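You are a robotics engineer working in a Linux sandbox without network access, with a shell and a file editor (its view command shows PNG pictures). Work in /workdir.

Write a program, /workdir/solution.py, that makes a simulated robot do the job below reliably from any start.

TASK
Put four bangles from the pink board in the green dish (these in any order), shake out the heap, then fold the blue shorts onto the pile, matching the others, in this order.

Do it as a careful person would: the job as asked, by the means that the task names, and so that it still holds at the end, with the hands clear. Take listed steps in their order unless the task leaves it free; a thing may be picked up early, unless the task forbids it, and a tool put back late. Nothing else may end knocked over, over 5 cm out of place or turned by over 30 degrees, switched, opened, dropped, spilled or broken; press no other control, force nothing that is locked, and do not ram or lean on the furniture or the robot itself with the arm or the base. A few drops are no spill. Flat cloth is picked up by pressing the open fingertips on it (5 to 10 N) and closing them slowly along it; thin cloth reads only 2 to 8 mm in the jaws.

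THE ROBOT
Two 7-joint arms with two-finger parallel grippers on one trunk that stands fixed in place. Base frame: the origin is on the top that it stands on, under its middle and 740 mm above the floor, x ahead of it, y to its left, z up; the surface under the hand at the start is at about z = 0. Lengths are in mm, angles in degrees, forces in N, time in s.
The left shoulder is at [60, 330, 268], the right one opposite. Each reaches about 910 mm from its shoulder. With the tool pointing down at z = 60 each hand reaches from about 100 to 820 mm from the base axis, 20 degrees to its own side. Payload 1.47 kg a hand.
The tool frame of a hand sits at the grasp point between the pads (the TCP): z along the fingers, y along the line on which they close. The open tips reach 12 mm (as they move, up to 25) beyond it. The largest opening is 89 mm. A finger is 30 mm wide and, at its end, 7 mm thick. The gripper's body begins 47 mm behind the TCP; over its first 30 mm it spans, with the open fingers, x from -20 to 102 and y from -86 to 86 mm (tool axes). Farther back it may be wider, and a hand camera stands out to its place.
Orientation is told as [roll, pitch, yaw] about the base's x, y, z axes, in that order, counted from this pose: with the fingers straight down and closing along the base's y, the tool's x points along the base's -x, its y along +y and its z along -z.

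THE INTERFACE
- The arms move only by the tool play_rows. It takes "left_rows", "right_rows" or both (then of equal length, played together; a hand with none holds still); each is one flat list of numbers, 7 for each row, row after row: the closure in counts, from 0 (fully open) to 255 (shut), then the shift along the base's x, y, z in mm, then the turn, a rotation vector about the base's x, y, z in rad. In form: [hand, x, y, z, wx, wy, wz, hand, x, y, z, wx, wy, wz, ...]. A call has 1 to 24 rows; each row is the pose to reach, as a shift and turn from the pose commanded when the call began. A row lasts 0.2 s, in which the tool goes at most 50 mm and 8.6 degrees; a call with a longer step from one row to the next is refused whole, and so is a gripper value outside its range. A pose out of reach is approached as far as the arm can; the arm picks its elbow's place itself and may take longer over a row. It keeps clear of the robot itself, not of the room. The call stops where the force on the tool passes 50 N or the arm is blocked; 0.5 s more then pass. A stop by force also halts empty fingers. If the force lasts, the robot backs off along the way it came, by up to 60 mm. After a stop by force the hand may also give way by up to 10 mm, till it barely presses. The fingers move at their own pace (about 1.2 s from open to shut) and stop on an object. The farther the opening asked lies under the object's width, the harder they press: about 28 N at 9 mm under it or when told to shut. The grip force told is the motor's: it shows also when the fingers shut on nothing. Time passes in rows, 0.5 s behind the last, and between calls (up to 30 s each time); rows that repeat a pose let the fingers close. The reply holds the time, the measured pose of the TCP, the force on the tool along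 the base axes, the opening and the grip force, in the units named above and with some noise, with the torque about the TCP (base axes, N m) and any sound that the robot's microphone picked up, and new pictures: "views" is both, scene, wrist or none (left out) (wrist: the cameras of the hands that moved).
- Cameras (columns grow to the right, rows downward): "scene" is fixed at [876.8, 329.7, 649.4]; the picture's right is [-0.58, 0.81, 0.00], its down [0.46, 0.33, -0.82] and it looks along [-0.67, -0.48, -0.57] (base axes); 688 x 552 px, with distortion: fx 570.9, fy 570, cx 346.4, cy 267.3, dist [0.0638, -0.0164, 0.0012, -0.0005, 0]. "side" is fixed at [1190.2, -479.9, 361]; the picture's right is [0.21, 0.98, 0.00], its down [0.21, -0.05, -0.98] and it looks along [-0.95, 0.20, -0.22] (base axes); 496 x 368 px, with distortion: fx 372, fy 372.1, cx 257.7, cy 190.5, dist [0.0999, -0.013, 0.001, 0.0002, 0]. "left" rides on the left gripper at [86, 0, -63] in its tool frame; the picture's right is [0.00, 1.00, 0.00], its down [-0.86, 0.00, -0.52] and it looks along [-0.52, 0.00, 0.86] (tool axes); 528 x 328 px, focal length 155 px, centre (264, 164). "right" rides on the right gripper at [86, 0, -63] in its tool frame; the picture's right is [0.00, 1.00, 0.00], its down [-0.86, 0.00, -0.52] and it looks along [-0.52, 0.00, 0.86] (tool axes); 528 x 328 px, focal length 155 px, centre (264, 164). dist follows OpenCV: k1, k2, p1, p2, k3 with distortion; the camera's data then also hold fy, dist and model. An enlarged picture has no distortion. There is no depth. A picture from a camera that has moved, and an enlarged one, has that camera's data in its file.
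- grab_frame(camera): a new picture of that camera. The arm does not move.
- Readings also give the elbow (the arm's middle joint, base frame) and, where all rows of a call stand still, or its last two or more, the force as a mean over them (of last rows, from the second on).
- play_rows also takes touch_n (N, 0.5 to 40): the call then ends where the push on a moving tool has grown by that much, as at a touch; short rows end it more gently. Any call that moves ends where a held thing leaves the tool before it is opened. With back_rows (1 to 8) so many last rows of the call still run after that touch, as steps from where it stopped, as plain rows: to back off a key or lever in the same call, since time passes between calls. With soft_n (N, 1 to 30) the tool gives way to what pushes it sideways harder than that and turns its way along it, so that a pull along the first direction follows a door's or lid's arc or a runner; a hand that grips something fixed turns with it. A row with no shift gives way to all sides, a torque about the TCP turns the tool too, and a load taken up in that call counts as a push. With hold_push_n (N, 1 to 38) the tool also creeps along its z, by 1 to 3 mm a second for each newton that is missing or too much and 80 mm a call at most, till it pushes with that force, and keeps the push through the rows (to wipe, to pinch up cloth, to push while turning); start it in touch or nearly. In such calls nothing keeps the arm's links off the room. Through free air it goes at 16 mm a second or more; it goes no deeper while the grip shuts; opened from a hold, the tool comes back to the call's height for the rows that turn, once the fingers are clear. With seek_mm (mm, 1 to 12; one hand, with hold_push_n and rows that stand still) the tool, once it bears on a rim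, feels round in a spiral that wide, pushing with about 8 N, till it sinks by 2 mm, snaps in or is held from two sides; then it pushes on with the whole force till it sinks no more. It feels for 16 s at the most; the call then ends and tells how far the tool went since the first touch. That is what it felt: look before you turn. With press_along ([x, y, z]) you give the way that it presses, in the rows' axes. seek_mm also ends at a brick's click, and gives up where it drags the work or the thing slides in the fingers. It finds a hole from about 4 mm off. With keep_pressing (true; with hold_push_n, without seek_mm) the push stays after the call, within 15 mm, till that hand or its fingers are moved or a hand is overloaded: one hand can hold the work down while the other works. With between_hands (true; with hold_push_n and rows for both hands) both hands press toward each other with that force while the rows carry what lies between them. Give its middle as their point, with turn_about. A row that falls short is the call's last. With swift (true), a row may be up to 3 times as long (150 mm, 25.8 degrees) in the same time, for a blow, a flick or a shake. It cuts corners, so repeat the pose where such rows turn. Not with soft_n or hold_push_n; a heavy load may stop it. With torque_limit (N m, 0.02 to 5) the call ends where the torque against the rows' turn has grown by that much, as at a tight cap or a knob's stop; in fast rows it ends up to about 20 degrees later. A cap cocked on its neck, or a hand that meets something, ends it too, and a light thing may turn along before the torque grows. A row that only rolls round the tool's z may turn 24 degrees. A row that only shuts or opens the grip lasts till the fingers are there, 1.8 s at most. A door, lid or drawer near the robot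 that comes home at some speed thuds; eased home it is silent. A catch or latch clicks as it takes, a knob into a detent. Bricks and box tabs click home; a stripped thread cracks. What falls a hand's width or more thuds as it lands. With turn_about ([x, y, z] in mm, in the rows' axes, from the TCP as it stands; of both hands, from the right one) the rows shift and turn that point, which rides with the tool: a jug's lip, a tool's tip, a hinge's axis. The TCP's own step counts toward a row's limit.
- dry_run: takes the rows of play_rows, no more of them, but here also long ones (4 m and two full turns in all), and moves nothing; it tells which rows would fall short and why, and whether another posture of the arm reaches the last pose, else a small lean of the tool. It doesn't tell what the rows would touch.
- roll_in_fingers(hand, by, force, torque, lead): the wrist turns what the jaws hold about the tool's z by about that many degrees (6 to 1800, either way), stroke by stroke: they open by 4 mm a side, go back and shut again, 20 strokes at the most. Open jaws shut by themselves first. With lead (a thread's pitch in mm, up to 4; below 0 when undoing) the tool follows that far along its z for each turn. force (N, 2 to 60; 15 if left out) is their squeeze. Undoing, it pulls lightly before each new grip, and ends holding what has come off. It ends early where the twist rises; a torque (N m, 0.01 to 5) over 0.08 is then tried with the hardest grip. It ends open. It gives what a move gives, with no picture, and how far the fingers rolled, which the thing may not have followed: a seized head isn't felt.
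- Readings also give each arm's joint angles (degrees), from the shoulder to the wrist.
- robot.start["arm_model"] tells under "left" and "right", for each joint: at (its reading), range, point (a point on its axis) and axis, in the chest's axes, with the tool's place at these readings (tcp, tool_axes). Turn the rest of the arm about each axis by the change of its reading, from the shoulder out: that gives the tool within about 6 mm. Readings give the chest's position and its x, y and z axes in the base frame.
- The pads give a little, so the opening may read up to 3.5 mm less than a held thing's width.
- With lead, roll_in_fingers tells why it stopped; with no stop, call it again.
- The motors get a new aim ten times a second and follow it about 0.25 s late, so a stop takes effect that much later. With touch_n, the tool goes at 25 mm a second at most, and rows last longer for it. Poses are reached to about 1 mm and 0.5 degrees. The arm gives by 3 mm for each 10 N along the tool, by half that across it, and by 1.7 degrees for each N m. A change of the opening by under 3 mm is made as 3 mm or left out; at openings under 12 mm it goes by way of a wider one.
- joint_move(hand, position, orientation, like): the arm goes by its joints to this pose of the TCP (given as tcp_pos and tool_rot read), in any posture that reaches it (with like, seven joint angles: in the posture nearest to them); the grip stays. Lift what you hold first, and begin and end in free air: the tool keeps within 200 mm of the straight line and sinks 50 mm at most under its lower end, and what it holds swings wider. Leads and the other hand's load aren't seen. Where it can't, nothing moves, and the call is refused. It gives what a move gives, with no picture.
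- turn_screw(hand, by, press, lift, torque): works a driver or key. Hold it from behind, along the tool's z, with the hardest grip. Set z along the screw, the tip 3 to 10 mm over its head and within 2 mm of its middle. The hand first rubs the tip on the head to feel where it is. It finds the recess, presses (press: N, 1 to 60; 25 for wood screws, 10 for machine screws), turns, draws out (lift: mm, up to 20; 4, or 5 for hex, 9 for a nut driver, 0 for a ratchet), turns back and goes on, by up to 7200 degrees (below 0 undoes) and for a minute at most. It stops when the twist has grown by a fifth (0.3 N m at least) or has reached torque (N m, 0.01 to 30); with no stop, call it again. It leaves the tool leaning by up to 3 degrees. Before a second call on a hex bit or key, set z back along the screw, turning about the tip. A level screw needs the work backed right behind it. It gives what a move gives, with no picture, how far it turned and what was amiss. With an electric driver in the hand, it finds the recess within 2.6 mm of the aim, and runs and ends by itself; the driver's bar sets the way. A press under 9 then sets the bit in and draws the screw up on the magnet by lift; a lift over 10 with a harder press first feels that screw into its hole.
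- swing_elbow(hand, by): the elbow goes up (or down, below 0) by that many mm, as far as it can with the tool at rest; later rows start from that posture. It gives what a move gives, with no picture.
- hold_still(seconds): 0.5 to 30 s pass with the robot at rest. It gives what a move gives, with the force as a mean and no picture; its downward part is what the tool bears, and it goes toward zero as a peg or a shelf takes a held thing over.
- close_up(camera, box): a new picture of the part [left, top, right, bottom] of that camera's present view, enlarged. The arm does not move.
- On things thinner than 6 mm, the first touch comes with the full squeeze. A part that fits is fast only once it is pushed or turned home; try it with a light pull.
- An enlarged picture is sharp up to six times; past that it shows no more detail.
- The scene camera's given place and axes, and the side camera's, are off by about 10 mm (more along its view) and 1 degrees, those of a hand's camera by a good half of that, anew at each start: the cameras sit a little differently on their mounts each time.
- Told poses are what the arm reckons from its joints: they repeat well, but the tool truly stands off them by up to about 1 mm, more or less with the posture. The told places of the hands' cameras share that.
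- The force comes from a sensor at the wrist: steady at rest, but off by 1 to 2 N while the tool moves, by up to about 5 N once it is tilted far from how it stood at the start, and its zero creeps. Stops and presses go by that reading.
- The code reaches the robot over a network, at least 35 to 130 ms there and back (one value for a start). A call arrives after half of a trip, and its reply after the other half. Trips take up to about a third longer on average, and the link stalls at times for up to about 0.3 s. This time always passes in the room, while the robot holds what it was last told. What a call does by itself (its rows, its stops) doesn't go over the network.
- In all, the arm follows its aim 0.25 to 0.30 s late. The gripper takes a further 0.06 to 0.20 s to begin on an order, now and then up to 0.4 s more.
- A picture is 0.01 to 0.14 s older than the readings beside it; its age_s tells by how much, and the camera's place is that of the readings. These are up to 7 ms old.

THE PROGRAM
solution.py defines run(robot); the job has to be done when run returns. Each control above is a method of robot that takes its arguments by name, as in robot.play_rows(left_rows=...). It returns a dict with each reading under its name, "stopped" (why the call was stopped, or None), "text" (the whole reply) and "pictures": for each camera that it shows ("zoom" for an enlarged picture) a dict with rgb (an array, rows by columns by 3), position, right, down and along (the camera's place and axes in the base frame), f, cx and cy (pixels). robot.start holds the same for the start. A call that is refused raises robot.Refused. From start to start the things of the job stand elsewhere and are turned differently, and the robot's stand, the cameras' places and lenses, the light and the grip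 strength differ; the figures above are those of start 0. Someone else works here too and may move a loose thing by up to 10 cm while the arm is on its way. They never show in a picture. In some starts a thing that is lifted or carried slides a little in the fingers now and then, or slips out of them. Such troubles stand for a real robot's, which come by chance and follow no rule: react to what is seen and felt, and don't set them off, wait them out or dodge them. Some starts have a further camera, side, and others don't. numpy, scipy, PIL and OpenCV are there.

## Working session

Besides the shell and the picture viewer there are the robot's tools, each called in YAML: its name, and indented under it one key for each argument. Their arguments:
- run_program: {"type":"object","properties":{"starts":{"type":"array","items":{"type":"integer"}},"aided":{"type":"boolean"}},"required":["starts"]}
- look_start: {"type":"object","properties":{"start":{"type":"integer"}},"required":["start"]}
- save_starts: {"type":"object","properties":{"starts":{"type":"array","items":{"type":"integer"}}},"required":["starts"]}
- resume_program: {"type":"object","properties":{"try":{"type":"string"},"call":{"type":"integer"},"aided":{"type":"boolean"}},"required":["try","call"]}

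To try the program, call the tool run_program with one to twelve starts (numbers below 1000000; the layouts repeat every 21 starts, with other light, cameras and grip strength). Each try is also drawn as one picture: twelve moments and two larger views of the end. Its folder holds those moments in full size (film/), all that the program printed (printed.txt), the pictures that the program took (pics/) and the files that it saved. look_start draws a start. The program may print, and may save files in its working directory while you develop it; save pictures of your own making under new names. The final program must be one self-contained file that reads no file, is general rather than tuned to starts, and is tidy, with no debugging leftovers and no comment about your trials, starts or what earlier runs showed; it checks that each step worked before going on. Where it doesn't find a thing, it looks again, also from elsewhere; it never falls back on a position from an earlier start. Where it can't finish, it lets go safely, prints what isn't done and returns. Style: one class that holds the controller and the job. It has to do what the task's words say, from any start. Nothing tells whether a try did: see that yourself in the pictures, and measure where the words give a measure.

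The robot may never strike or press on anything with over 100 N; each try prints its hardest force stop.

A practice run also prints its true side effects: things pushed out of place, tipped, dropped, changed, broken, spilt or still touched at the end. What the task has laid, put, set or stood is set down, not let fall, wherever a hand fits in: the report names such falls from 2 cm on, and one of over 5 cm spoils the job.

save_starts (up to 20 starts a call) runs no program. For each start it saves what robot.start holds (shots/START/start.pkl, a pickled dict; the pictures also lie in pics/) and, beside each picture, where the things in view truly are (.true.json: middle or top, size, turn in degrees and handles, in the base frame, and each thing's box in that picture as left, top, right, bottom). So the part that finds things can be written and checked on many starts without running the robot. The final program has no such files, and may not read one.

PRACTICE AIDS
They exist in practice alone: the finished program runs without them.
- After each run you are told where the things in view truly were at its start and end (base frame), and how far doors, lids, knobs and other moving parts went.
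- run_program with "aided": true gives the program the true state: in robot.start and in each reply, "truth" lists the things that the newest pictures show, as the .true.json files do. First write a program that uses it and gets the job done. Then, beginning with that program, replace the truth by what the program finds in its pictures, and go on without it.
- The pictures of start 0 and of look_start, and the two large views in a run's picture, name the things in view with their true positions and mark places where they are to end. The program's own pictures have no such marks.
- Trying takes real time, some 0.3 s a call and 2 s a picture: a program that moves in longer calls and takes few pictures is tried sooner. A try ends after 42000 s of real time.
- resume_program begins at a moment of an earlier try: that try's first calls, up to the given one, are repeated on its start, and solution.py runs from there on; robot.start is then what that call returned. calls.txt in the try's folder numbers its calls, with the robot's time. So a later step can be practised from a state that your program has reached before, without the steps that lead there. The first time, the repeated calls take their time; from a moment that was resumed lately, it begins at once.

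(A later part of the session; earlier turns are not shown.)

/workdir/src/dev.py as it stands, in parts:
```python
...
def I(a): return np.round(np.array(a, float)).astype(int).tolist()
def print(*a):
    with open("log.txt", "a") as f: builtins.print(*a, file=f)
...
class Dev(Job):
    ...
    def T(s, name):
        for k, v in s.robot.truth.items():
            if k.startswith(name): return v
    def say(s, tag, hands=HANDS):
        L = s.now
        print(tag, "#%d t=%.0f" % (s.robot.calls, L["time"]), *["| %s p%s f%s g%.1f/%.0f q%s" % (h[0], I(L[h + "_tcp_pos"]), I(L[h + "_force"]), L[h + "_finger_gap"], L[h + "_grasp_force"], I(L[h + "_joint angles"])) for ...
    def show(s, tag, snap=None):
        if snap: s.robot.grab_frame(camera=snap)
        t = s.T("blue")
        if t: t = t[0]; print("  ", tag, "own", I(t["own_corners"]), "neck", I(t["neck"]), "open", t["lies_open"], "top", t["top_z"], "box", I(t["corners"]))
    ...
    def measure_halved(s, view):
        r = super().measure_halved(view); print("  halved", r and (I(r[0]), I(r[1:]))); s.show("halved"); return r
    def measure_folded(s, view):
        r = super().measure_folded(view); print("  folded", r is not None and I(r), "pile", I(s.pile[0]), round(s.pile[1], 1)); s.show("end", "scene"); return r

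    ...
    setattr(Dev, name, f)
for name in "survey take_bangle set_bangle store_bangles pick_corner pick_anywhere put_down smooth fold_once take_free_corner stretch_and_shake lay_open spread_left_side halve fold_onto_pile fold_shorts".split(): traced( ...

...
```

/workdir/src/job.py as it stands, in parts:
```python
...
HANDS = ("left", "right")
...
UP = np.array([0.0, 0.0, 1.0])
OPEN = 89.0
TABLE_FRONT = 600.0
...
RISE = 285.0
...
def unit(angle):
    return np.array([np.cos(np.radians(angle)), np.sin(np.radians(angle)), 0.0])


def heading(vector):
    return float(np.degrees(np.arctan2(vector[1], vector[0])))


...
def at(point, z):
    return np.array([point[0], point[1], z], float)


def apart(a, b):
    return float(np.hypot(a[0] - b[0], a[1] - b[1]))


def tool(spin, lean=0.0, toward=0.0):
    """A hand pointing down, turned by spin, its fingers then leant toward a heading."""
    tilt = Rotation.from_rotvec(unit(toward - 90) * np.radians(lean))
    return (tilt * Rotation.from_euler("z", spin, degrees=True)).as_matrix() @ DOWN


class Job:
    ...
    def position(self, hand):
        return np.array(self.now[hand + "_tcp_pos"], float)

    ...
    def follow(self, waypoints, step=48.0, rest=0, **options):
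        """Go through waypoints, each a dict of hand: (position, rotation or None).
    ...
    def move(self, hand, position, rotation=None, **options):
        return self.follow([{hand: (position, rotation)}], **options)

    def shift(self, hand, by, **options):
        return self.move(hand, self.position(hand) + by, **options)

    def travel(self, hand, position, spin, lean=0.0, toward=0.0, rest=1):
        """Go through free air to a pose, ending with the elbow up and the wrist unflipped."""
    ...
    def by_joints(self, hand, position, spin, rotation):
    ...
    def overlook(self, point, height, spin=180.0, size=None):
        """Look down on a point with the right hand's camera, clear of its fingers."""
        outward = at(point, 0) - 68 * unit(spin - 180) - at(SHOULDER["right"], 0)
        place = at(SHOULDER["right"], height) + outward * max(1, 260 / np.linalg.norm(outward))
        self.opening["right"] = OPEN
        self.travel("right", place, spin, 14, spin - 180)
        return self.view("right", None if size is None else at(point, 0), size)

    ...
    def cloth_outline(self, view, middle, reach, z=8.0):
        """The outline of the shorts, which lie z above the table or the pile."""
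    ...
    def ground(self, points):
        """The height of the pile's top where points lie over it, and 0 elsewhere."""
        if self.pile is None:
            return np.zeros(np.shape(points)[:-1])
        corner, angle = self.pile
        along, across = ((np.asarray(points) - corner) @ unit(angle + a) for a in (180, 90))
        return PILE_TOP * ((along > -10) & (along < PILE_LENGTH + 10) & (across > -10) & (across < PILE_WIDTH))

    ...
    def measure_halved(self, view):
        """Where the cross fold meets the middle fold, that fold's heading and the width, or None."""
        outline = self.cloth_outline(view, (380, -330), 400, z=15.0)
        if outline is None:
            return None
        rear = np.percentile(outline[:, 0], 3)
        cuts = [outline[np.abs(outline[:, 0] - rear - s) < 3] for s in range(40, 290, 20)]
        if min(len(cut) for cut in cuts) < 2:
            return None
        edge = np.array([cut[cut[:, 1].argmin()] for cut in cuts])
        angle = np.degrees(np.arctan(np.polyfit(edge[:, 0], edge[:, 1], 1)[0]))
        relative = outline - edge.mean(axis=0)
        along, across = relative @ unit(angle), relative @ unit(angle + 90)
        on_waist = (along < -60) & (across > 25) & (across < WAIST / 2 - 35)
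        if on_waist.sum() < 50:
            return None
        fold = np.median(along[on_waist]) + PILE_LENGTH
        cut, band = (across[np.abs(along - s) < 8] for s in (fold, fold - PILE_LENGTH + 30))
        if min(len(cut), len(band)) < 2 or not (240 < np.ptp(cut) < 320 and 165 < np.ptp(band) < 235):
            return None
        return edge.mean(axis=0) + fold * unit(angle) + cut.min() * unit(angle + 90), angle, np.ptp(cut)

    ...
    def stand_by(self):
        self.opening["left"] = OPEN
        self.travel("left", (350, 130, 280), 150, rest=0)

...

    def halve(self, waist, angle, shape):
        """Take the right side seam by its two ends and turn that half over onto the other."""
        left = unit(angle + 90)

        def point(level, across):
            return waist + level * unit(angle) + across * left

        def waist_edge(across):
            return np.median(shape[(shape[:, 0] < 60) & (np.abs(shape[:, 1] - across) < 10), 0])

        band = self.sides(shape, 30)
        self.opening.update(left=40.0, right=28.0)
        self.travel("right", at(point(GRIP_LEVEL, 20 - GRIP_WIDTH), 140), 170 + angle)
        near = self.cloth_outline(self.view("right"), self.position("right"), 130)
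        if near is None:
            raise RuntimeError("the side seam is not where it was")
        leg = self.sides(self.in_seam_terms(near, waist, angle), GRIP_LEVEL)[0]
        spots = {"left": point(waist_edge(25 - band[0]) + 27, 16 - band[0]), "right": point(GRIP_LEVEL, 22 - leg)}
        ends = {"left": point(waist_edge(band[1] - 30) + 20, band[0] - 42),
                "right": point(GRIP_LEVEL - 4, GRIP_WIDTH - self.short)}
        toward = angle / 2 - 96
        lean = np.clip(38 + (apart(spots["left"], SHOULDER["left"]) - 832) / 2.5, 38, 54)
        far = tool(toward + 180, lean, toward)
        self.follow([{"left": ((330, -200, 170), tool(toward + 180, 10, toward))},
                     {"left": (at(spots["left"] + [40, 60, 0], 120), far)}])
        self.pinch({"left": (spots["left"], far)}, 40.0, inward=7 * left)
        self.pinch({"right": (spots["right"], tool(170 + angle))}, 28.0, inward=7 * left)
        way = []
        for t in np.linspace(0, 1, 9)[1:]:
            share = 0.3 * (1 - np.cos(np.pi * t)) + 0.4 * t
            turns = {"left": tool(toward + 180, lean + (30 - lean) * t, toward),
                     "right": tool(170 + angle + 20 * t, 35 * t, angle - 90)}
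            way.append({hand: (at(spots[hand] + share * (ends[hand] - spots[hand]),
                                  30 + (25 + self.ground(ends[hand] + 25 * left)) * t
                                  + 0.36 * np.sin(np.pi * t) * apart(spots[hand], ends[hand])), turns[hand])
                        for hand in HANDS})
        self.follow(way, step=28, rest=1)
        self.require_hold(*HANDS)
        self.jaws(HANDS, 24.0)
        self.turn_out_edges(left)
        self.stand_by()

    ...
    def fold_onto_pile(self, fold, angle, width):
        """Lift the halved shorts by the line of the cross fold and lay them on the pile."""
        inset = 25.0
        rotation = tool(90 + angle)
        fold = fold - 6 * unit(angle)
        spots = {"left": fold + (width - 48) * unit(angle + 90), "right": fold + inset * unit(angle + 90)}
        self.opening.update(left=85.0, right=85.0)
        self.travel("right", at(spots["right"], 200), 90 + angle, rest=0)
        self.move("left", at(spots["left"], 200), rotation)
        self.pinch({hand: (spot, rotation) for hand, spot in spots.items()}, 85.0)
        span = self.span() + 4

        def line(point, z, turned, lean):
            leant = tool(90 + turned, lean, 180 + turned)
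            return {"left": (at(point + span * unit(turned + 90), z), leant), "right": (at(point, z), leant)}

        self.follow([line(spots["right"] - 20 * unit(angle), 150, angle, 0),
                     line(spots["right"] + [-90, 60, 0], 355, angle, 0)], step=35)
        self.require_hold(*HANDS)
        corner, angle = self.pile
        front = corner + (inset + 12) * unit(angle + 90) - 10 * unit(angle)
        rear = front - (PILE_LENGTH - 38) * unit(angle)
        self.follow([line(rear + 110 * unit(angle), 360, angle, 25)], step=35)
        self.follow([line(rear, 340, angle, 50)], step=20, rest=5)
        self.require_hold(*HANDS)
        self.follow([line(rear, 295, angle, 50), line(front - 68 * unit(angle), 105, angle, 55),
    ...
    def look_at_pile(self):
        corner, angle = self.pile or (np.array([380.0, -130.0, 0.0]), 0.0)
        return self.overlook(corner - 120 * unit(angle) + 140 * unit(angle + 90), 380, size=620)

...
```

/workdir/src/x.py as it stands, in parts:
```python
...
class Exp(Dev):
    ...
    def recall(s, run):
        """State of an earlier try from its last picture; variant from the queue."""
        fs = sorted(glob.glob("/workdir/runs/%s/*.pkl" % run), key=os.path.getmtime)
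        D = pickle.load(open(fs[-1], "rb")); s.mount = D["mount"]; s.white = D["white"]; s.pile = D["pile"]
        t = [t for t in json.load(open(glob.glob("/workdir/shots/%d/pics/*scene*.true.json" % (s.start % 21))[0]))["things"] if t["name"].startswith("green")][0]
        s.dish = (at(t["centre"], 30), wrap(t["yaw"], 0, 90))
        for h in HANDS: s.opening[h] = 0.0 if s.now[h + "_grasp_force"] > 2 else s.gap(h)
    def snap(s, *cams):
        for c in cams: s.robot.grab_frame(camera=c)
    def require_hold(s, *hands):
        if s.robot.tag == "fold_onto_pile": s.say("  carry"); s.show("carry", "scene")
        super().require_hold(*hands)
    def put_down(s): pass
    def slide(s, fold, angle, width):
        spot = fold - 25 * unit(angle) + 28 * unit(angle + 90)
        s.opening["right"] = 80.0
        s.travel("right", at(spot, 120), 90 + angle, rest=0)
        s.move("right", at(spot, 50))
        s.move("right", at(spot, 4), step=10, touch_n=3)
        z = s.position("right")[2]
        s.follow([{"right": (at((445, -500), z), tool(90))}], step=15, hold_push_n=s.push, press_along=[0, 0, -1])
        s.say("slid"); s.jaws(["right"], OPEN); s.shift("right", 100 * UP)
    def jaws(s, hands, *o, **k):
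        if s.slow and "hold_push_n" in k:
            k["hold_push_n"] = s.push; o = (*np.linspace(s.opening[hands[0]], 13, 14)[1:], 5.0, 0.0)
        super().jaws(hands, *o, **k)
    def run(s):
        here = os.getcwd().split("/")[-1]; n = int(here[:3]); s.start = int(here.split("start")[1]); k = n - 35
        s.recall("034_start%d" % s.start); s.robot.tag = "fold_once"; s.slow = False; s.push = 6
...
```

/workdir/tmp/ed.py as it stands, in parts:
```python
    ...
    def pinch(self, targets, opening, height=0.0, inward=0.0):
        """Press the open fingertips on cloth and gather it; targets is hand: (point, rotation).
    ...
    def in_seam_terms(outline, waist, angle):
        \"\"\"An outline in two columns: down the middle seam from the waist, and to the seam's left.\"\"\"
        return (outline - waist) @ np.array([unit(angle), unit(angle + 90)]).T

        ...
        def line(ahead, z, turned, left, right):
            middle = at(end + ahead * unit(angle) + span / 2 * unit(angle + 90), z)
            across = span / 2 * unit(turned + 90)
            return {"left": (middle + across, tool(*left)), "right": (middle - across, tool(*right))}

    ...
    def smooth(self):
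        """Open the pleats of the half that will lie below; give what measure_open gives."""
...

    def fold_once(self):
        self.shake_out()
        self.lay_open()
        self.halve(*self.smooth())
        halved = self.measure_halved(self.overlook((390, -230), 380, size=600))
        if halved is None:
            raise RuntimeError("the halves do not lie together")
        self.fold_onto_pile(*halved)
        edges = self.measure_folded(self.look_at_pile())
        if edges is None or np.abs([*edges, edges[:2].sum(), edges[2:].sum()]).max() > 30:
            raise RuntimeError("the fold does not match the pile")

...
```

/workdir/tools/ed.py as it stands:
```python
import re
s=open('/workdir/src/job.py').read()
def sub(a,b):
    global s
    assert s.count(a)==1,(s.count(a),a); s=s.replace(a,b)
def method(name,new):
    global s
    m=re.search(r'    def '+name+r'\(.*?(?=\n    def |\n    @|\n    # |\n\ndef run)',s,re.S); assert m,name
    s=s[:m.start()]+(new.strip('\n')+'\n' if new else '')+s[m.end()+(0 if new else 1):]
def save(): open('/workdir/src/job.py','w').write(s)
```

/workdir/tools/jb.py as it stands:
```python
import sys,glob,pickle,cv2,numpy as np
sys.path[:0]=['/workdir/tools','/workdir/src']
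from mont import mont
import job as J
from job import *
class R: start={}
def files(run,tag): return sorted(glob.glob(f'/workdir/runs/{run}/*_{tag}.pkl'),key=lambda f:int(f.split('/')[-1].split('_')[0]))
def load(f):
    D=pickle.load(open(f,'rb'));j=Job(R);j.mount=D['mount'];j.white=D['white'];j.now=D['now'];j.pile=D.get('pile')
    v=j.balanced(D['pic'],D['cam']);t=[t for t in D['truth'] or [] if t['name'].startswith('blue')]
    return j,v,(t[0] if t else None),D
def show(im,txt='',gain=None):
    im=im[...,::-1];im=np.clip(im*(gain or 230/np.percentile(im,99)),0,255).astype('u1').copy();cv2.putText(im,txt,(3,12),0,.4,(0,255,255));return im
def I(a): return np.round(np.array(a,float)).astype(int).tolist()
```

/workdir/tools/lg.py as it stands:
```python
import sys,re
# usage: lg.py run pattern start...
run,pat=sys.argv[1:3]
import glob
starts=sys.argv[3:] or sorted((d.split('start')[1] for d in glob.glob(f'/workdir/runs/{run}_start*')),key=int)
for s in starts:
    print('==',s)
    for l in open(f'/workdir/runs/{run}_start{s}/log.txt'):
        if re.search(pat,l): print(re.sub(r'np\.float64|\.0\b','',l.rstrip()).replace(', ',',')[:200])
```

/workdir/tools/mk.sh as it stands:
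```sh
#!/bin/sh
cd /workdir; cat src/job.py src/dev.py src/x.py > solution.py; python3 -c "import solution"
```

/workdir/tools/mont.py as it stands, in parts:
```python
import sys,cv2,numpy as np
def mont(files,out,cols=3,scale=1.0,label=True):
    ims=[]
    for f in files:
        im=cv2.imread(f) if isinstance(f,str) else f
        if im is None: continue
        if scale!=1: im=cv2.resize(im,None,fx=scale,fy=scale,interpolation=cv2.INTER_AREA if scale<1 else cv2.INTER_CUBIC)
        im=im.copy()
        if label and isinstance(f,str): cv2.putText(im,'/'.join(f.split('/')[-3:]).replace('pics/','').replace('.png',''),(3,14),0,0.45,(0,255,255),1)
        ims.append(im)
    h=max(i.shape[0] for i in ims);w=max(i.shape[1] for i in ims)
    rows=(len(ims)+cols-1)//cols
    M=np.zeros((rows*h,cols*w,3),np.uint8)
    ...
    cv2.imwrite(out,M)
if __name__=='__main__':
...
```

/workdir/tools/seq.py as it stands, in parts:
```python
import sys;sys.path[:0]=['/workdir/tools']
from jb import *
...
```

View /workdir/tmp/a.png

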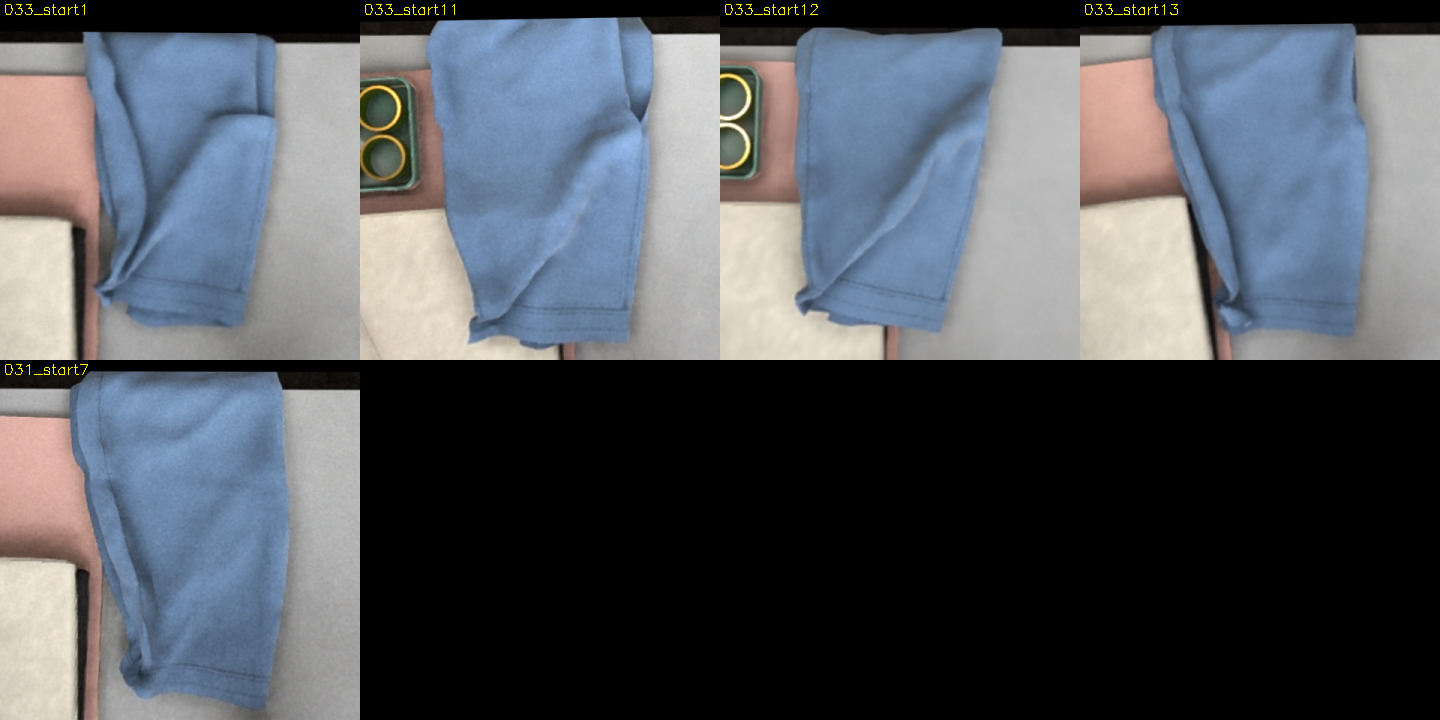

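```bash
cd /workdir && awk '/def lay_open/,/def fold_onto_pile/' runs/024_start0/solution.py | head -75; python3 tools/lg.py 024 'shut.*\| l.*\| r|halve|STOP|open \(' 1 3 | cut -c1-190
```

```text
    def lay_open(self, angle=-4.0, low=220.0):
        """Hang the shorts beyond the table's edge and draw them over it, waist first."""
        half = self.span() / 2 - 2
        end = np.array([210.0, -335.0, 0.0])

        def line(x, z, turned, left, right):
            middle = at(end + (x - end[0]) * unit(angle), z)
            across = half * unit(turned + 90)
            return {"left": (middle + across, tool(*left)), "right": (middle - across, tool(*right))}

        out = (110, 65, -50), (200, 35, -20)
        self.follow([line(660, 500, 0, *out)], step=40, rest=2)
        self.require_hold(*HANDS)
        last = line(end[0], 42, angle, (90, 40, -80), (215,))
        if self.clearance(last["left"][0], []) < 45:
            last["left"][0][2] += PILE_TOP
        self.follow([line(680, low, 0, *out), line(450, 130, angle, (100, 45, -70), (210, 10, 0)), last], step=40)
        self.require_hold(*HANDS)
        self.jaws(HANDS, 50.0)
        self.follow([{"left": (self.position("left") + [10, 90, 150], None),
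                      "right": (self.position("right") + [40, -20, 150], None)}])
        self.stand_by()

    def stand_by(self):
        self.opening["left"] = OPEN
        self.travel("left", (350, 130, 280), 150, rest=0)

    def halve(self, waist, crotch):
        """Lift the shorts by their middle seam and lay the two halves down together."""
        angle = heading(crotch - waist)
        band, fork = waist + 42 * unit(angle), crotch + 5 * unit(angle)
        length = apart(band, fork)
        self.travel("right", (480, -640, 250), 180 + angle, rest=0)
        self.move("left", at(band + [30, 120, 0], 130), tool(180 + angle))
        self.pinch({"left": (band, tool(180 + angle))}, 85.0)
        self.move("left", at(band, 40), tool(180 + angle, 22, angle - 90), step=20)
        self.move("right", at(fork, 140))
        self.pinch({"right": (fork, tool(180 + angle))}, 85.0)

        def ridge(y, z, turned, left, right):
            point = np.array([250.0, y, z])
            return {"left": (point, tool(180 + turned, left, turned - 90)),
                    "right": (point + length * unit(turned), tool(180 + turned, right, turned + 90))}

        start = min(-60.0, self.dish[0][1] - DISH_SIDE / 2 - 5)
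        self.follow([ridge(band[1] + 30, 180, angle, 25, 0), ridge(start - 60, 370, angle, 20, 0)], step=30, rest=2)
        self.require_hold(*HANDS)
        self.follow([ridge(start, 335, -3, 15, 0), ridge(-190, 178, -5, 15, 20),
                     ridge(-360, 48, -6, 18, 45), ridge(-390, 42, -6, 22, 50)], step=25)
        self.require_hold(*HANDS)
        self.jaws(HANDS, 30.0)
        self.follow([{"left": (self.position("left") + [0, 5, 70], None),
                      "right": (self.position("right") + [0, -50, 40], None)},
                     {"left": (self.position("left") + [30, 150, 190], None),
                      "right": (self.position("right") + [0, -60, 200], None)}], step=30)
        self.stand_by()

    def fold_onto_pile(self, fold, angle, width):
    def lay_open(s):
        a, low = [(-4, 220), (-4, 130), (0, 300)][s.v % 3]
        print("  lay", a, low)
        super().lay_open(a, low)
    def measure_halved(s, view):
        r = super().measure_halved(view)
        return r
== 1
halve #151 t=243 | l p[350,130,279] f[0,0,0] g88.8/0 q[35,-24,0,132,0,72,5] | r p[497,-476,242] f[0,0,0] g30/0 q[-51,16,14,103,37,91,-40]
  halved ([493,-444,0],[0,243])
   halved own [[637,-424,6],[633,-243,-72],[214,-268,17],[214,-304,4]] neck [209,-424,26] open 0.4 top 63 box [[637,-424,6],[611,-198,-8],[214,-268,17],[209,-433,24]]
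== 3
```

```bash
cd /workdir
cat > tmp/e.py <<'E'
import sys;sys.path.insert(0,'/workdir/tools')
from ed import *
method('turn_out_edges','')
method('spread_left_side','')
method('smooth','')
method('halve','''
    def halve(self, waist, angle, shape):
        """Lift the shorts by the waistband's middle and both legs' inner seams, and lay them halved."""
        level = min(RISE + 115, TABLE_FRONT - 24 - waist[0])
        cut = shape[(np.abs(shape[:, 0] - level) < 4) & (np.abs(shape[:, 1]) < 130), 1]
        legs = waist + level * unit(angle) + (cut.min() + cut.max()) / 2 * unit(angle + 90)
        band = waist + 36 * unit(angle)
        rotation = tool(180 + angle)
        self.opening.update(left=70.0, right=88.0)
        self.travel("right", at(legs, 130), 180 + angle, rest=0)
        self.close_gap(legs, rotation, np.ptp(cut))
        self.move("right", at(legs + [-60, -260, 0], 200))
        self.move("left", at(band + [30, 120, 0], 130), rotation)
        self.pinch({"left": (band, rotation)}, 70.0)
        self.move("left", at(band, 40), tool(180 + angle, 24, angle - 90), step=20)
        self.move("right", at(legs, 130))
        self.pinch({"right": (legs, rotation)}, 88.0)
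        length = apart(band, legs)

        def ridge(y, z, turned, left, right):
            point = np.array([222.0, y, z])
            return {"left": (point, tool(180 + turned, left, turned - 90)),
                    "right": (point + length * unit(turned), tool(180 + turned, right, turned + 90))}

        self.follow([ridge(band[1] + 30, 180, angle, 25, 0), ridge(-170, 370, 0, 20, 0)], step=30, rest=2)
        self.require_hold(*HANDS)
        self.follow([ridge(-100, 310, 0, 15, 0), ridge(-240, 160, 0, 15, 20),
                     ridge(-400, 48, 0, 22, 45), ridge(-430, 42, 0, 28, 50)], step=25)
        self.require_hold(*HANDS)
        self.jaws(HANDS, 30.0)
        self.follow([{"left": (self.position("left") + [0, 5, 70], None),
                      "right": (self.position("right") + [0, -50, 40], None)},
                     {"left": (self.position("left") + [30, 150, 190], None),
                      "right": (self.position("right") + [0, -60, 200], None)}], step=30)
        self.stand_by()

    def touch(self, hand, point, rotation=None):
        """Lower a hand onto a point until it feels something."""
        self.move(hand, at(point, 56 + self.ground(point)), rotation, step=40)
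        if not self.move(hand, at(point, 4), step=10, touch_n=4):
            raise RuntimeError(f"the {hand} hand felt no cloth")

    def close_gap(self, point, rotation, gap):
        """Draw the two legs together with a stroke of the right hand's fingers."""
        self.touch("right", point, rotation)
        self.jaws(["right"], max(80 - gap, 16), hold_push_n=6, press_along=[0, 0, -1])
        self.jaws(["right"], self.opening["right"] + 4)
        self.move("right", at(point, 70))
        self.opening["right"] = 88.0

    def slide_aside(self, fold, angle, width):
        """Press on the halved shorts and slide them off the board, on which a pinch misses layers."""
        self.opening["right"] = 80.0
        spot = fold - 25 * unit(angle) + 28 * unit(angle + 90)
        self.travel("right", at(spot, 120), 90 + angle, rest=0)
        self.touch("right", spot)
        self.move("right", at((435, -500), self.position("right")[2]), tool(90), step=15,
                  hold_push_n=6, press_along=[0, 0, -1])
        self.jaws(["right"], OPEN)
        self.shift("right", 100 * UP)
''')
sub('''        self.move("left", at(spots["left"], 200), rotation)
        self.pinch({hand: (spot, rotation) for hand, spot in spots.items()}, 85.0)
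''','''        turns = {"left": tool(90 + angle, 22, angle - 90), "right": rotation}
        self.move("left", at(spots["left"], 130), turns["left"])
        self.pinch({hand: (spot, turns[hand]) for hand, spot in spots.items()}, 85.0)
''')
sub('''        self.follow([line(spots["right"] - 20 * unit(angle), 150, angle, 0),
                     line(spots["right"] + [-90, 60, 0], 355, angle, 0)], step=35)''','''        self.follow([line(spots["right"] + [-30, 60, 0], 130, angle, 0),
                     line((350, -300, 0), 355, angle, 0)], step=35)''')
sub('''        self.halve(*self.smooth())
        halved = self.measure_halved(self.overlook((390, -230), 380, size=600))
        if halved is None:
            raise RuntimeError("the halves do not lie together")
        self.fold_onto_pile(*halved)
''','''        self.halve(*self.look_open())
        self.slide_aside(*self.look_halved())
        self.fold_onto_pile(*self.look_halved())
''')
sub('''    def fold_once(self):''','''    def look_open(self):
        lying = self.measure_open(self.overlook((380, -380), 440))
        if lying is None:
            raise RuntimeError("the shorts do not lie open")
        return lying

    def look_halved(self):
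        halved = self.measure_halved(self.overlook((390, -370), 380, size=640))
        if halved is None:
            raise RuntimeError("the halves do not lie together")
        return halved

    def fold_once(self):''')
save()
s=open('/workdir/src/dev.py').read()
s=s.replace("put_down smooth fold_once","put_down fold_once").replace("spread_left_side halve","close_gap halve slide_aside")
open('/workdir/src/dev.py','w').write(s)
s=open('/workdir/src/x.py').read()
s=s[:s.index("    def require_hold")]+'''    def require_hold(s, *hands):
        if s.robot.tag in ("fold_onto_pile", "halve"): s.say("  carry"); s.show("carry", "scene")
        super().require_hold(*hands)
    def put_down(s): pass
    def measure_open(s, view):
        r = super().measure_open(view); t = s.T("blue")[0]
        o = s.cloth_outline(view, (380, -380), 450)
        notch = r[0] + RISE * unit(r[1]); w = at(t["neck"], 0); a = heading(notch - w)
        return w, a, s.in_seam_terms(o, w, a)
    def close_gap(s, p, r, gap):
        print("  gap", gap, I(p)); super().close_gap(p, r, gap); s.snap("scene")
    def run(s):
        here = os.getcwd().split("/")[-1]; n = int(here[:3]); s.start = int(here.split("start")[1])
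        s.recall("034_start%d" % s.start); s.robot.tag = "fold_once"
        s.halve(*s.look_open())
        s.slide_aside(*s.look_halved())
        s.fold_onto_pile(*s.look_halved())
        s.measure_folded(s.look_at_pile())
'''
open('/workdir/src/x.py','w').write(s)
E
python3 tmp/e.py && sh tools/mk.sh; grep -H 'lay_open #' runs/034_start*/log.txt | cut -c1-50
```

```text
runs/034_start0/log.txt:lay_open #123 t=164 | l p[
runs/034_start1/log.txt:lay_open #126 t=176 | l p[
runs/034_start11/log.txt:lay_open #145 t=190 | l p
runs/034_start12/log.txt:lay_open #126 t=173 | l p
runs/034_start14/log.txt:lay_open #161 t=207 | l p
runs/034_start18/log.txt:lay_open #119 t=167 | l p
runs/034_start2/log.txt:lay_open #124 t=172 | l p[
runs/034_start3/log.txt:lay_open #142 t=196 | l p[
runs/034_start4/log.txt:lay_open #152 t=210 | l p[
runs/034_start6/log.txt:lay_open #124 t=172 | l p[
runs/034_start8/log.txt:lay_open #154 t=207 | l p[
```

resume_program:
  try: "034_start2"
  call: 124
  aided: true

```text
start 2: the program ran to its end; ended at 196 s after 13 calls; force stops 0; side effects: none; picture: runs/038_start2/film.png
truly, at the start (base frame, mm): bangle middle [571.0, -136.0, 15.0], turned -28.0 degrees; keep dish top [486.0, -1.0, 10.0], turned 91.0 degrees; bangle middle [531.0, -223.0, 15.0], turned -89.0 degrees; bangle middle [472.0, -364.0, 9.0], turned -30.0 degrees; bangle middle [439.0, -139.0, 15.0], turned -89.0 degrees; blue denim shorts middle [248.0, -807.0, 33.0], its own corners (two of the hem, then the upper outer ends) [[186.0, -879.0, 1.0], [300.0, -845.0, 1.0], [296.0, -778.0, 3.0], [117.0, -763.0, 6.0]], the middle of its top edge [272.0, -704.0, 1.0], 24% lying open; green dish middle [486.0, -1.0, 19.0], turned 91.0 degrees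; pink board middle [335.0, -92.0, 3.0], turned 91.0 degrees; folded cream shorts middle [249.0, -86.0, 34.0], turned 92.0 degrees; folded black shorts middle [259.0, -83.0, 15.0], turned 89.0 degrees
truly, at the end (base frame, mm): bangle middle [517.0, 31.0, 19.0], turned -128.0 degrees; keep dish top [486.0, -1.0, 10.0], turned 91.0 degrees; bangle middle [456.0, 31.0, 19.0], turned -25.0 degrees; bangle middle [518.0, -31.0, 19.0], turned -89.0 degrees; bangle middle [454.0, -32.0, 19.0], turned -30.0 degrees; blue denim shorts middle [409.0, -371.0, 10.0], its own corners (two of the hem, then the upper outer ends) [[593.0, -622.0, 42.0], [632.0, -163.0, -70.0], [214.0, -162.0, 64.0], [161.0, -507.0, 8.0]], the middle of its top edge [180.0, -327.0, 2.0], 85% lying open; folded black shorts middle [259.0, -83.0, 15.0], turned 89.0 degrees; folded cream shorts middle [249.0, -86.0, 34.0], turned 92.0 degrees; pink board middle [335.0, -92.0, 3.0], turned 91.0 degrees; earrings middle [284.0, -440.0, -253.0], turned 86.0 degrees; returns board middle [194.0, -440.0, -267.0], turned 90.0 degrees; pink mailer left front ear middle [302.0, -222.0, -268.0], turned to -0.0 degrees (shut 90.0, open 0.0); green dish middle [486.0, -1.0, 19.0], turned 91.0 degrees; pink mailer front wall middle [303.0, -100.0, -268.0], turned to 0.0 degrees (shut 90.0, open 0.0)
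truly, parts that move: pink mailer left front ear turns from 90 (shut) to 0 (open) degrees: -0 at the start, -0 to -0 on the way, -0 at the end; pink mailer front wall turns from 90 (shut) to 0 (open) degrees: 0 at the start, 0 to 0 on the way, 0 at the end; pink mailer right front ear turns from 90 (shut) to 0 (open) degrees: -0 at the start, -0 to -0 on the way, -0 at the end
```

```bash
cd /workdir; python3 tools/lg.py 038 . | cut -c1-170; python3 tools/seq.py .55 038_2
```

```text
== 2
  open ([177,-331,0],-9.9,[[181,170],[235,228],[258,263],[276,290]])
   flat own [[573,-650,42],[637,-130,-54],[205,-160,65],[149,-504,8]] neck [175,-326,2] open 0.88 top 69 box [[648,-134,-45],[207,-159,56],[143,-508,9],[589,-652,20]]
  joint_move right [-52,-52,16,122,22,97,-36] -> [10,16,-18,115,6,50,-1] None
  gap 53.31582121791165 [569,-396,0]
  opening #6 t=181 | r p[569,-395,16] f[1,0,3] g87.1/2 q[7,28,-15,118,12,34,-5]
  opening #7 t=184 | r p[571,-396,28] f[1,0,7] g26.8/2 q[7,27,-15,118,12,36,-5]
close_gap #9 t=187 | l p[350,129,280] f[0,0,0] g88.7/0 q[35,-24,0,132,0,72,5] | r p[566,-395,65] f[0,0,0] g30.4/0 q[8,22,-16,119,10,41,-3]
halve #13 t=196 | l p[214,-313,105] f[0,0,0] g69.7/0 q[38,79,88,67,-80,93,95] | r p[509,-656,200] f[0,0,0] g88.4/0 q[-14,19,-26,99,9,64,-32]
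END RuntimeError: the left hand does not reach the cloth
```

View /workdir/tmp/a.png

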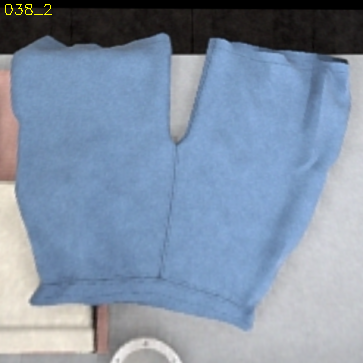

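```bash
cd /workdir && cat > tmp/e.py <<'E'
import sys;sys.path.insert(0,'/workdir/tools')
from ed import *
sub('band = waist + 36 * unit(angle)','band = waist + max(30, 228 - waist[0]) * unit(angle)')
sub('''        self.move("right", at(legs + [-60, -260, 0], 200))
        self.move("left", at(band + [30, 120, 0], 130), rotation)
''','''        self.shift("right", 80 * UP)
        self.by_joints("right", (330, -660, 250), 180, rotation)
        self.move("left", at(band + [30, 120, 0], 130), rotation)
''')
sub('point = np.array([222.0, y, z])','point = np.array([232.0, y, z])')
save()
E
python3 tmp/e.py && sh tools/mk.sh
```

```text
(no output)
```

resume_program:
  try: "034_start2"
  call: 124
  aided: true

```text
start 2: the program ran to its end; ended at 232 s after 27 calls; force stops 0; side effects: none; picture: runs/039_start2/film.png
truly, at the start (base frame, mm): bangle middle [571.0, -136.0, 15.0], turned -28.0 degrees; keep dish top [486.0, -1.0, 10.0], turned 91.0 degrees; bangle middle [531.0, -223.0, 15.0], turned -89.0 degrees; bangle middle [472.0, -364.0, 9.0], turned -30.0 degrees; bangle middle [439.0, -139.0, 15.0], turned -89.0 degrees; blue denim shorts middle [248.0, -807.0, 33.0], its own corners (two of the hem, then the upper outer ends) [[186.0, -879.0, 1.0], [300.0, -845.0, 1.0], [296.0, -778.0, 3.0], [117.0, -763.0, 6.0]], the middle of its top edge [272.0, -704.0, 1.0], 24% lying open; green dish middle [486.0, -1.0, 19.0], turned 91.0 degrees; pink board middle [335.0, -92.0, 3.0], turned 91.0 degrees; folded cream shorts middle [249.0, -86.0, 34.0], turned 92.0 degrees; folded black shorts middle [259.0, -83.0, 15.0], turned 89.0 degrees
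truly, at the end (base frame, mm): bangle middle [517.0, 31.0, 19.0], turned -128.0 degrees; keep dish top [486.0, -1.0, 10.0], turned 91.0 degrees; bangle middle [456.0, 31.0, 19.0], turned -25.0 degrees; bangle middle [518.0, -31.0, 19.0], turned -89.0 degrees; bangle middle [454.0, -32.0, 19.0], turned -30.0 degrees; blue denim shorts middle [418.0, -297.0, 12.0], its own corners (two of the hem, then the upper outer ends) [[619.0, -169.0, -44.0], [643.0, -141.0, -13.0], [191.0, -261.0, 63.0], [198.0, -258.0, 31.0]], the middle of its top edge [184.0, -414.0, 18.0], 45% lying open; folded black shorts middle [259.0, -83.0, 15.0], turned 89.0 degrees; folded cream shorts middle [249.0, -86.0, 34.0], turned 92.0 degrees; pink board middle [335.0, -93.0, 3.0], turned 91.0 degrees; earrings middle [284.0, -440.0, -253.0], turned 86.0 degrees; returns board middle [194.0, -440.0, -267.0], turned 90.0 degrees; pink mailer left front ear middle [302.0, -222.0, -268.0], turned to -0.0 degrees (shut 90.0, open 0.0); green dish middle [486.0, -1.0, 19.0], turned 91.0 degrees; label feeder middle [253.0, -630.0, -232.0], turned 90.0 degrees
truly, parts that move: pink mailer left front ear turns from 90 (shut) to 0 (open) degrees: -0 at the start, -0 to -0 on the way, -0 at the end; pink mailer front wall turns from 90 (shut) to 0 (open) degrees: 0 at the start, 0 to 0 on the way, 0 at the end
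```

```bash
cd /workdir; python3 tools/lg.py 039 . | tail -n +8 | cut -c1-170; python3 tools/seq.py .55 039_2:1,2,3
```

```text
close_gap #9 t=187 | l p[350,130,280] f[0,0,0] g88.7/0 q[35,-24,0,132,0,72,5] | r p[566,-396,64] f[0,0,0] g30.4/0 q[8,22,-16,119,9,40,-3]
  joint_move right [9,14,-18,115,5,52,-1] -> [-49,-9,-2,123,0,66,-40] None
  shut #16 t=202 | l p[228,-337,29] f[2,0,7] g8.8/24 q[52,67,46,61,-45,68,84]
  shut #21 t=218 | r p[569,-397,29] f[-1,0,6] g7.2/5 q[-23,27,16,118,-12,37,12]
  carry #22 t=224 | l p[232,-170,370] f[1,0,-1] g8.5/24 q[-26,25,108,105,-22,64,86] | r p[580,-168,366] f[-1,0,-1] g6.5/3 q[-6,16,29,76,-8,90,23]
   carry own [[652,-218,122],[660,-165,112],[192,-141,197],[197,-200,194]] neck [187,-171,369] open 0.14 top 372 box [[658,-153,138],[190,-140,207],[188,-208,208],[647,-2
  carry #24 t=229 | l p[231,-368,69] f[1,0,0] g8.5/24 q[43,58,46,80,-48,40,99] | r p[578,-380,62] f[0,0,-1] g6.5/3 q[-8,35,-16,102,50,72,-51]
   carry own [[617,-169,-45],[642,-141,-15],[190,-259,64],[197,-257,32]] neck [186,-371,70] open 0.41 top 72 box [[632,-399,49],[635,-132,-24],[191,-253,58],[186,-378,51]
  opening #25 t=229 | l p[231,-368,69] f[1,0,0] g8.5/24 q[43,58,46,80,-48,40,99] | r p[578,-380,62] f[0,0,-1] g6.5/3 q[-8,35,-16,102,50,72,-51]
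  STOP stopped in row 4 (left hand): the arm was blocked (arm near the other arm); the commanded pose is now the measured one
halve #27 t=232 | l p[231,-368,109] f[0,-1,3] g29.5/0 q[42,54,48,80,-46,43,98] | r p[579,-406,84] f[0,-2,1] g29.5/0 q[2,38,-32,99,56,82,-54]
END RuntimeError: stopped in row 4 (left hand): the arm was blocked (arm near the other arm); the commanded pose is now the measured oneTraceback (most recent call last):
  File "/workdir/tools/seq.py", line 26, in <module>
    cols=n*max(1,int(1500/(660*sc*n)))
                     ~~~~^^~~~~~~~~~
ZeroDivisionError: float division by zero
```

```bash
cd /workdir && python3 - <<'E'
import sys;sys.path[:0]=['/workdir/tools']
from jb import *
import os
out=[]
for f in sorted(glob.glob('runs/039_start2/*.pkl')):
    D=pickle.load(open(f,'rb'))
    if D['cam']=='scene': out.append(cv2.resize(D['pic']['rgb'][...,::-1],(550,440)))
out.append(cv2.resize(cv2.imread(sorted(glob.glob('runs/039_start2/film/*'))[-1]),(550,440)))
mont(out,'tmp/a.png',2)
E
```

```text
(no output)
```

View /workdir/tmp/a.png

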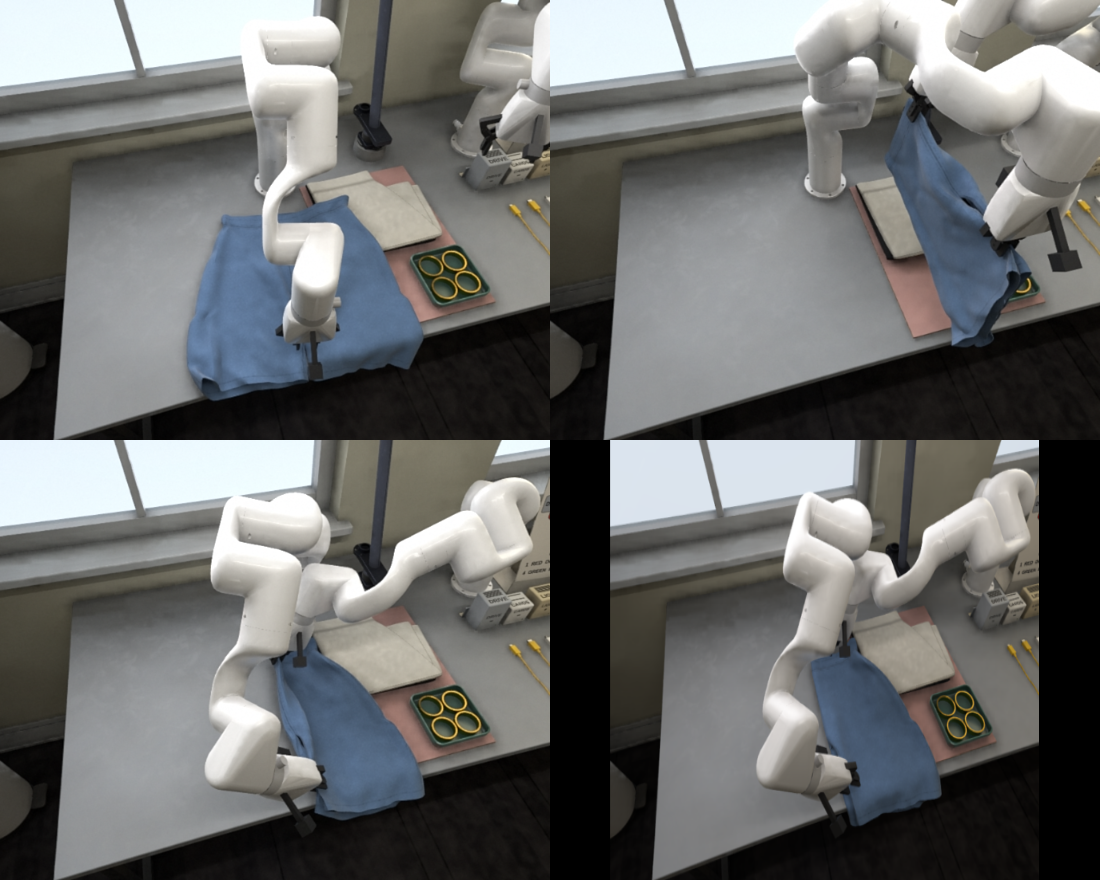

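```bash
cd /workdir
cat > tmp/e.py <<'E'
import sys;sys.path.insert(0,'/workdir/tools')
from ed import *
sub('''        self.follow([ridge(-100, 310, 0, 15, 0), ridge(-240, 160, 0, 15, 20),
                     ridge(-400, 48, 0, 22, 45), ridge(-430, 42, 0, 28, 50)], step=25)''','''        self.follow([ridge(-90, 310, 0, 15, 0), ridge(-215, 165, -3, 20, 15), ridge(-355, 62, -6, 30, 40)], step=25)''')
sub('''[{"left": (self.position("left") + [0, 5, 70], None),
                      "right": (self.position("right") + [0, -50, 40], None)},
                     {"left": (self.position("left") + [30, 150, 190], None),''','''[{"left": (self.position("left") + [0, 35, 45], None),
                      "right": (self.position("right") + [0, -50, 40], None)},
                     {"left": (self.position("left") + [30, 200, 120], None),''')
save()
E
python3 tmp/e.py && sh tools/mk.sh; sed -n 144,146p runs/039_start2/calls.txt
```

```text
144 210.3 s play_rows
145 218.5 s play_rows
146 223.6 s play_rows
```

resume_program:
  try: "034_start2"
  call: 124
  aided: true

```text
start 2: the program ran to its end; ended at 240 s after 33 calls; force stops 0; side effects: none; picture: runs/040_start2/film.png
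truly, at the start (base frame, mm): bangle middle [571.0, -136.0, 15.0], turned -28.0 degrees; keep dish top [486.0, -1.0, 10.0], turned 91.0 degrees; bangle middle [531.0, -223.0, 15.0], turned -89.0 degrees; bangle middle [472.0, -364.0, 9.0], turned -30.0 degrees; bangle middle [439.0, -139.0, 15.0], turned -89.0 degrees; blue denim shorts middle [248.0, -807.0, 33.0], its own corners (two of the hem, then the upper outer ends) [[186.0, -879.0, 1.0], [300.0, -845.0, 1.0], [296.0, -778.0, 3.0], [117.0, -763.0, 6.0]], the middle of its top edge [272.0, -704.0, 1.0], 24% lying open; green dish middle [486.0, -1.0, 19.0], turned 91.0 degrees; pink board middle [335.0, -92.0, 3.0], turned 91.0 degrees; folded cream shorts middle [249.0, -86.0, 34.0], turned 92.0 degrees; folded black shorts middle [259.0, -83.0, 15.0], turned 89.0 degrees
truly, at the end (base frame, mm): bangle middle [517.0, 31.0, 19.0], turned -128.0 degrees; keep dish top [486.0, -1.0, 10.0], turned 91.0 degrees; bangle middle [456.0, 31.0, 19.0], turned -25.0 degrees; bangle middle [518.0, -31.0, 19.0], turned -89.0 degrees; bangle middle [454.0, -32.0, 19.0], turned -30.0 degrees; blue denim shorts middle [420.0, -294.0, 13.0], its own corners (two of the hem, then the upper outer ends) [[617.0, -170.0, -46.0], [655.0, -160.0, -23.0], [205.0, -258.0, 82.0], [201.0, -255.0, 50.0]], the middle of its top edge [180.0, -395.0, 20.0], 44% lying open; yellow small plug middle [341.0, 295.0, 6.0], turned 90.0 degrees; green dish middle [486.0, -1.0, 19.0], turned 91.0 degrees; folded cream shorts middle [249.0, -86.0, 34.0], turned 92.0 degrees; yellow wide plug middle [340.0, 355.0, 6.0], turned 90.0 degrees; pink board middle [335.0, -93.0, 3.0], turned 91.0 degrees; yellow lead middle [459.0, 325.0,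 2.0]; folded black shorts middle [259.0, -83.0, 15.0], turned 89.0 degrees; white small plug middle [339.0, 409.0, 6.0], turned 90.0 degrees; white lead middle [460.0, 439.0, 2.0]; white wide plug middle [340.0, 469.0, 6.0], turned 90.0 degrees
truly, parts that move: pink mailer left front ear turns from 90 (shut) to 0 (open) degrees: -0 at the start, -0 to -0 on the way, -0 at the end; pink mailer front wall turns from 90 (shut) to 0 (open) degrees: 0 at the start, 0 to 0 on the way, 0 at the end
```

```bash
cd /workdir; python3 tools/lg.py 040 . | tail -n +14 | cut -c1-170; python3 tools/seq.py .6 040_2:1,2,3
```

```text
  carry #24 t=228 | l p[232,-355,62] f[1,1,0] g8.5/24 q[36,57,46,91,-52,24,97] | r p[578,-392,63] f[0,0,0] g6.5/2 q[-46,35,28,108,29,55,-34]
   carry own [[617,-173,-46],[657,-163,-22],[204,-255,84],[200,-253,50]] neck [185,-352,63] open 0.41 top 84 box [[632,-401,59],[657,-163,-22],[192,-251,40],[184,-364,36]
  opening #25 t=228 | l p[232,-355,62] f[1,1,0] g8.5/24 q[36,57,46,91,-52,24,97] | r p[578,-392,63] f[0,0,0] g6.5/2 q[-46,35,28,108,29,55,-34]
  joint_move left [-24,34,88,133,-39,24,83] -> [35,-24,0,132,0,72,5] None
halve #29 t=236 | l p[350,131,280] f[0,0,0] g88.4/0 q[35,-25,0,132,0,72,5] | r p[578,-452,262] f[0,0,0] g29.5/0 q[-50,23,27,90,28,84,-25]
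  joint_move right [-50,23,27,90,28,84,-25] -> [-9,-52,-1,136,2,82,-10] None
  halved None
   halved own [[617,-170,-46],[655,-160,-23],[205,-258,82],[201,-255,50]] neck [180,-395,20] open 0.44 top 82 box [[655,-160,-23],[193,-251,40],[180,-395,20],[643,-403,0]
END RuntimeError: the halves do not lie together
```

View /workdir/tmp/a.png

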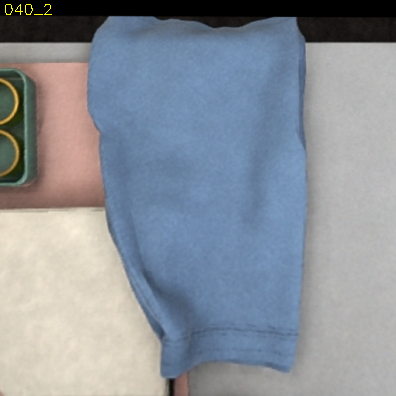

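```bash
cd /workdir && cat > tmp/e.py <<'E'
import sys;sys.path.insert(0,'/workdir/tools')
from ed import *
sub('''        if min(len(cut), len(band)) < 2 or not (240 < np.ptp(cut) < 320 and 165 < np.ptp(band) < 235):''','''        if min(len(cut), len(band)) < 2 or not (220 < np.ptp(cut) < 320 and 120 < np.ptp(band) < 235):''')
sub('at((435, -500)','at((415, -500)')
save()
s=open('/workdir/src/x.py').read()
s=s.replace("        s.halve(*s.look_open())\n","        if s.now['time'] < 215: s.halve(*s.look_open())\n")
open('/workdir/src/x.py','w').write(s)
E
python3 tmp/e.py && sh tools/mk.sh
```

```text
(no output)
```

resume_program:
  try: "040_start2"
  call: 153
  aided: true

```text
start 2: the program ran to its end; ended at 296 s after 34 calls; force stops 0; side effects: none; picture: runs/041_start2/film.png
truly, at the start (base frame, mm): bangle middle [571.0, -136.0, 15.0], turned -28.0 degrees; keep dish top [486.0, -1.0, 10.0], turned 91.0 degrees; bangle middle [531.0, -223.0, 15.0], turned -89.0 degrees; bangle middle [472.0, -364.0, 9.0], turned -30.0 degrees; bangle middle [439.0, -139.0, 15.0], turned -89.0 degrees; blue denim shorts middle [248.0, -807.0, 33.0], its own corners (two of the hem, then the upper outer ends) [[186.0, -879.0, 1.0], [300.0, -845.0, 1.0], [296.0, -778.0, 3.0], [117.0, -763.0, 6.0]], the middle of its top edge [272.0, -704.0, 1.0], 24% lying open; green dish middle [486.0, -1.0, 19.0], turned 91.0 degrees; pink board middle [335.0, -92.0, 3.0], turned 91.0 degrees; folded cream shorts middle [249.0, -86.0, 34.0], turned 92.0 degrees; folded black shorts middle [259.0, -83.0, 15.0], turned 89.0 degrees
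truly, at the end (base frame, mm): bangle middle [517.0, 31.0, 19.0], turned -128.0 degrees; keep dish top [486.0, -1.0, 10.0], turned 91.0 degrees; bangle middle [456.0, 31.0, 19.0], turned -25.0 degrees; bangle middle [518.0, -31.0, 19.0], turned -89.0 degrees; bangle middle [454.0, -32.0, 19.0], turned -30.0 degrees; blue denim shorts middle [265.0, -95.0, 55.0], its own corners (two of the hem, then the upper outer ends) [[187.0, 48.0, 71.0], [214.0, 41.0, 45.0], [119.0, -48.0, 85.0], [110.0, -55.0, 52.0]], the middle of its top edge [108.0, -213.0, 66.0], 30% lying open; folded cream shorts middle [249.0, -86.0, 34.0], turned 92.0 degrees; folded black shorts middle [259.0, -83.0, 15.0], turned 89.0 degrees; yellow wide plug middle [340.0, 355.0, 6.0], turned 90.0 degrees; yellow small plug middle [341.0, 295.0, 6.0], turned 90.0 degrees; white small plug middle [339.0, 409.0, 6.0], turned 90.0 degrees; yellow lead middle [459.0, 325.0, 2.0]; white wide plug middle [340.0, 469.0, 6.0], turned 90.0 degrees; pink board middle [335.0, -93.0, 3.0], turned 91.0 degrees; white lead middle [460.0, 439.0, 2.0]
truly, parts that move: pink mailer left front ear turns from 90 (shut) to 0 (open) degrees: -0 at the start, -0 to -0 on the way, -0 at the end; pink mailer front wall turns from 90 (shut) to 0 (open) degrees: 0 at the start, 0 to 0 on the way, 0 at the end
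```

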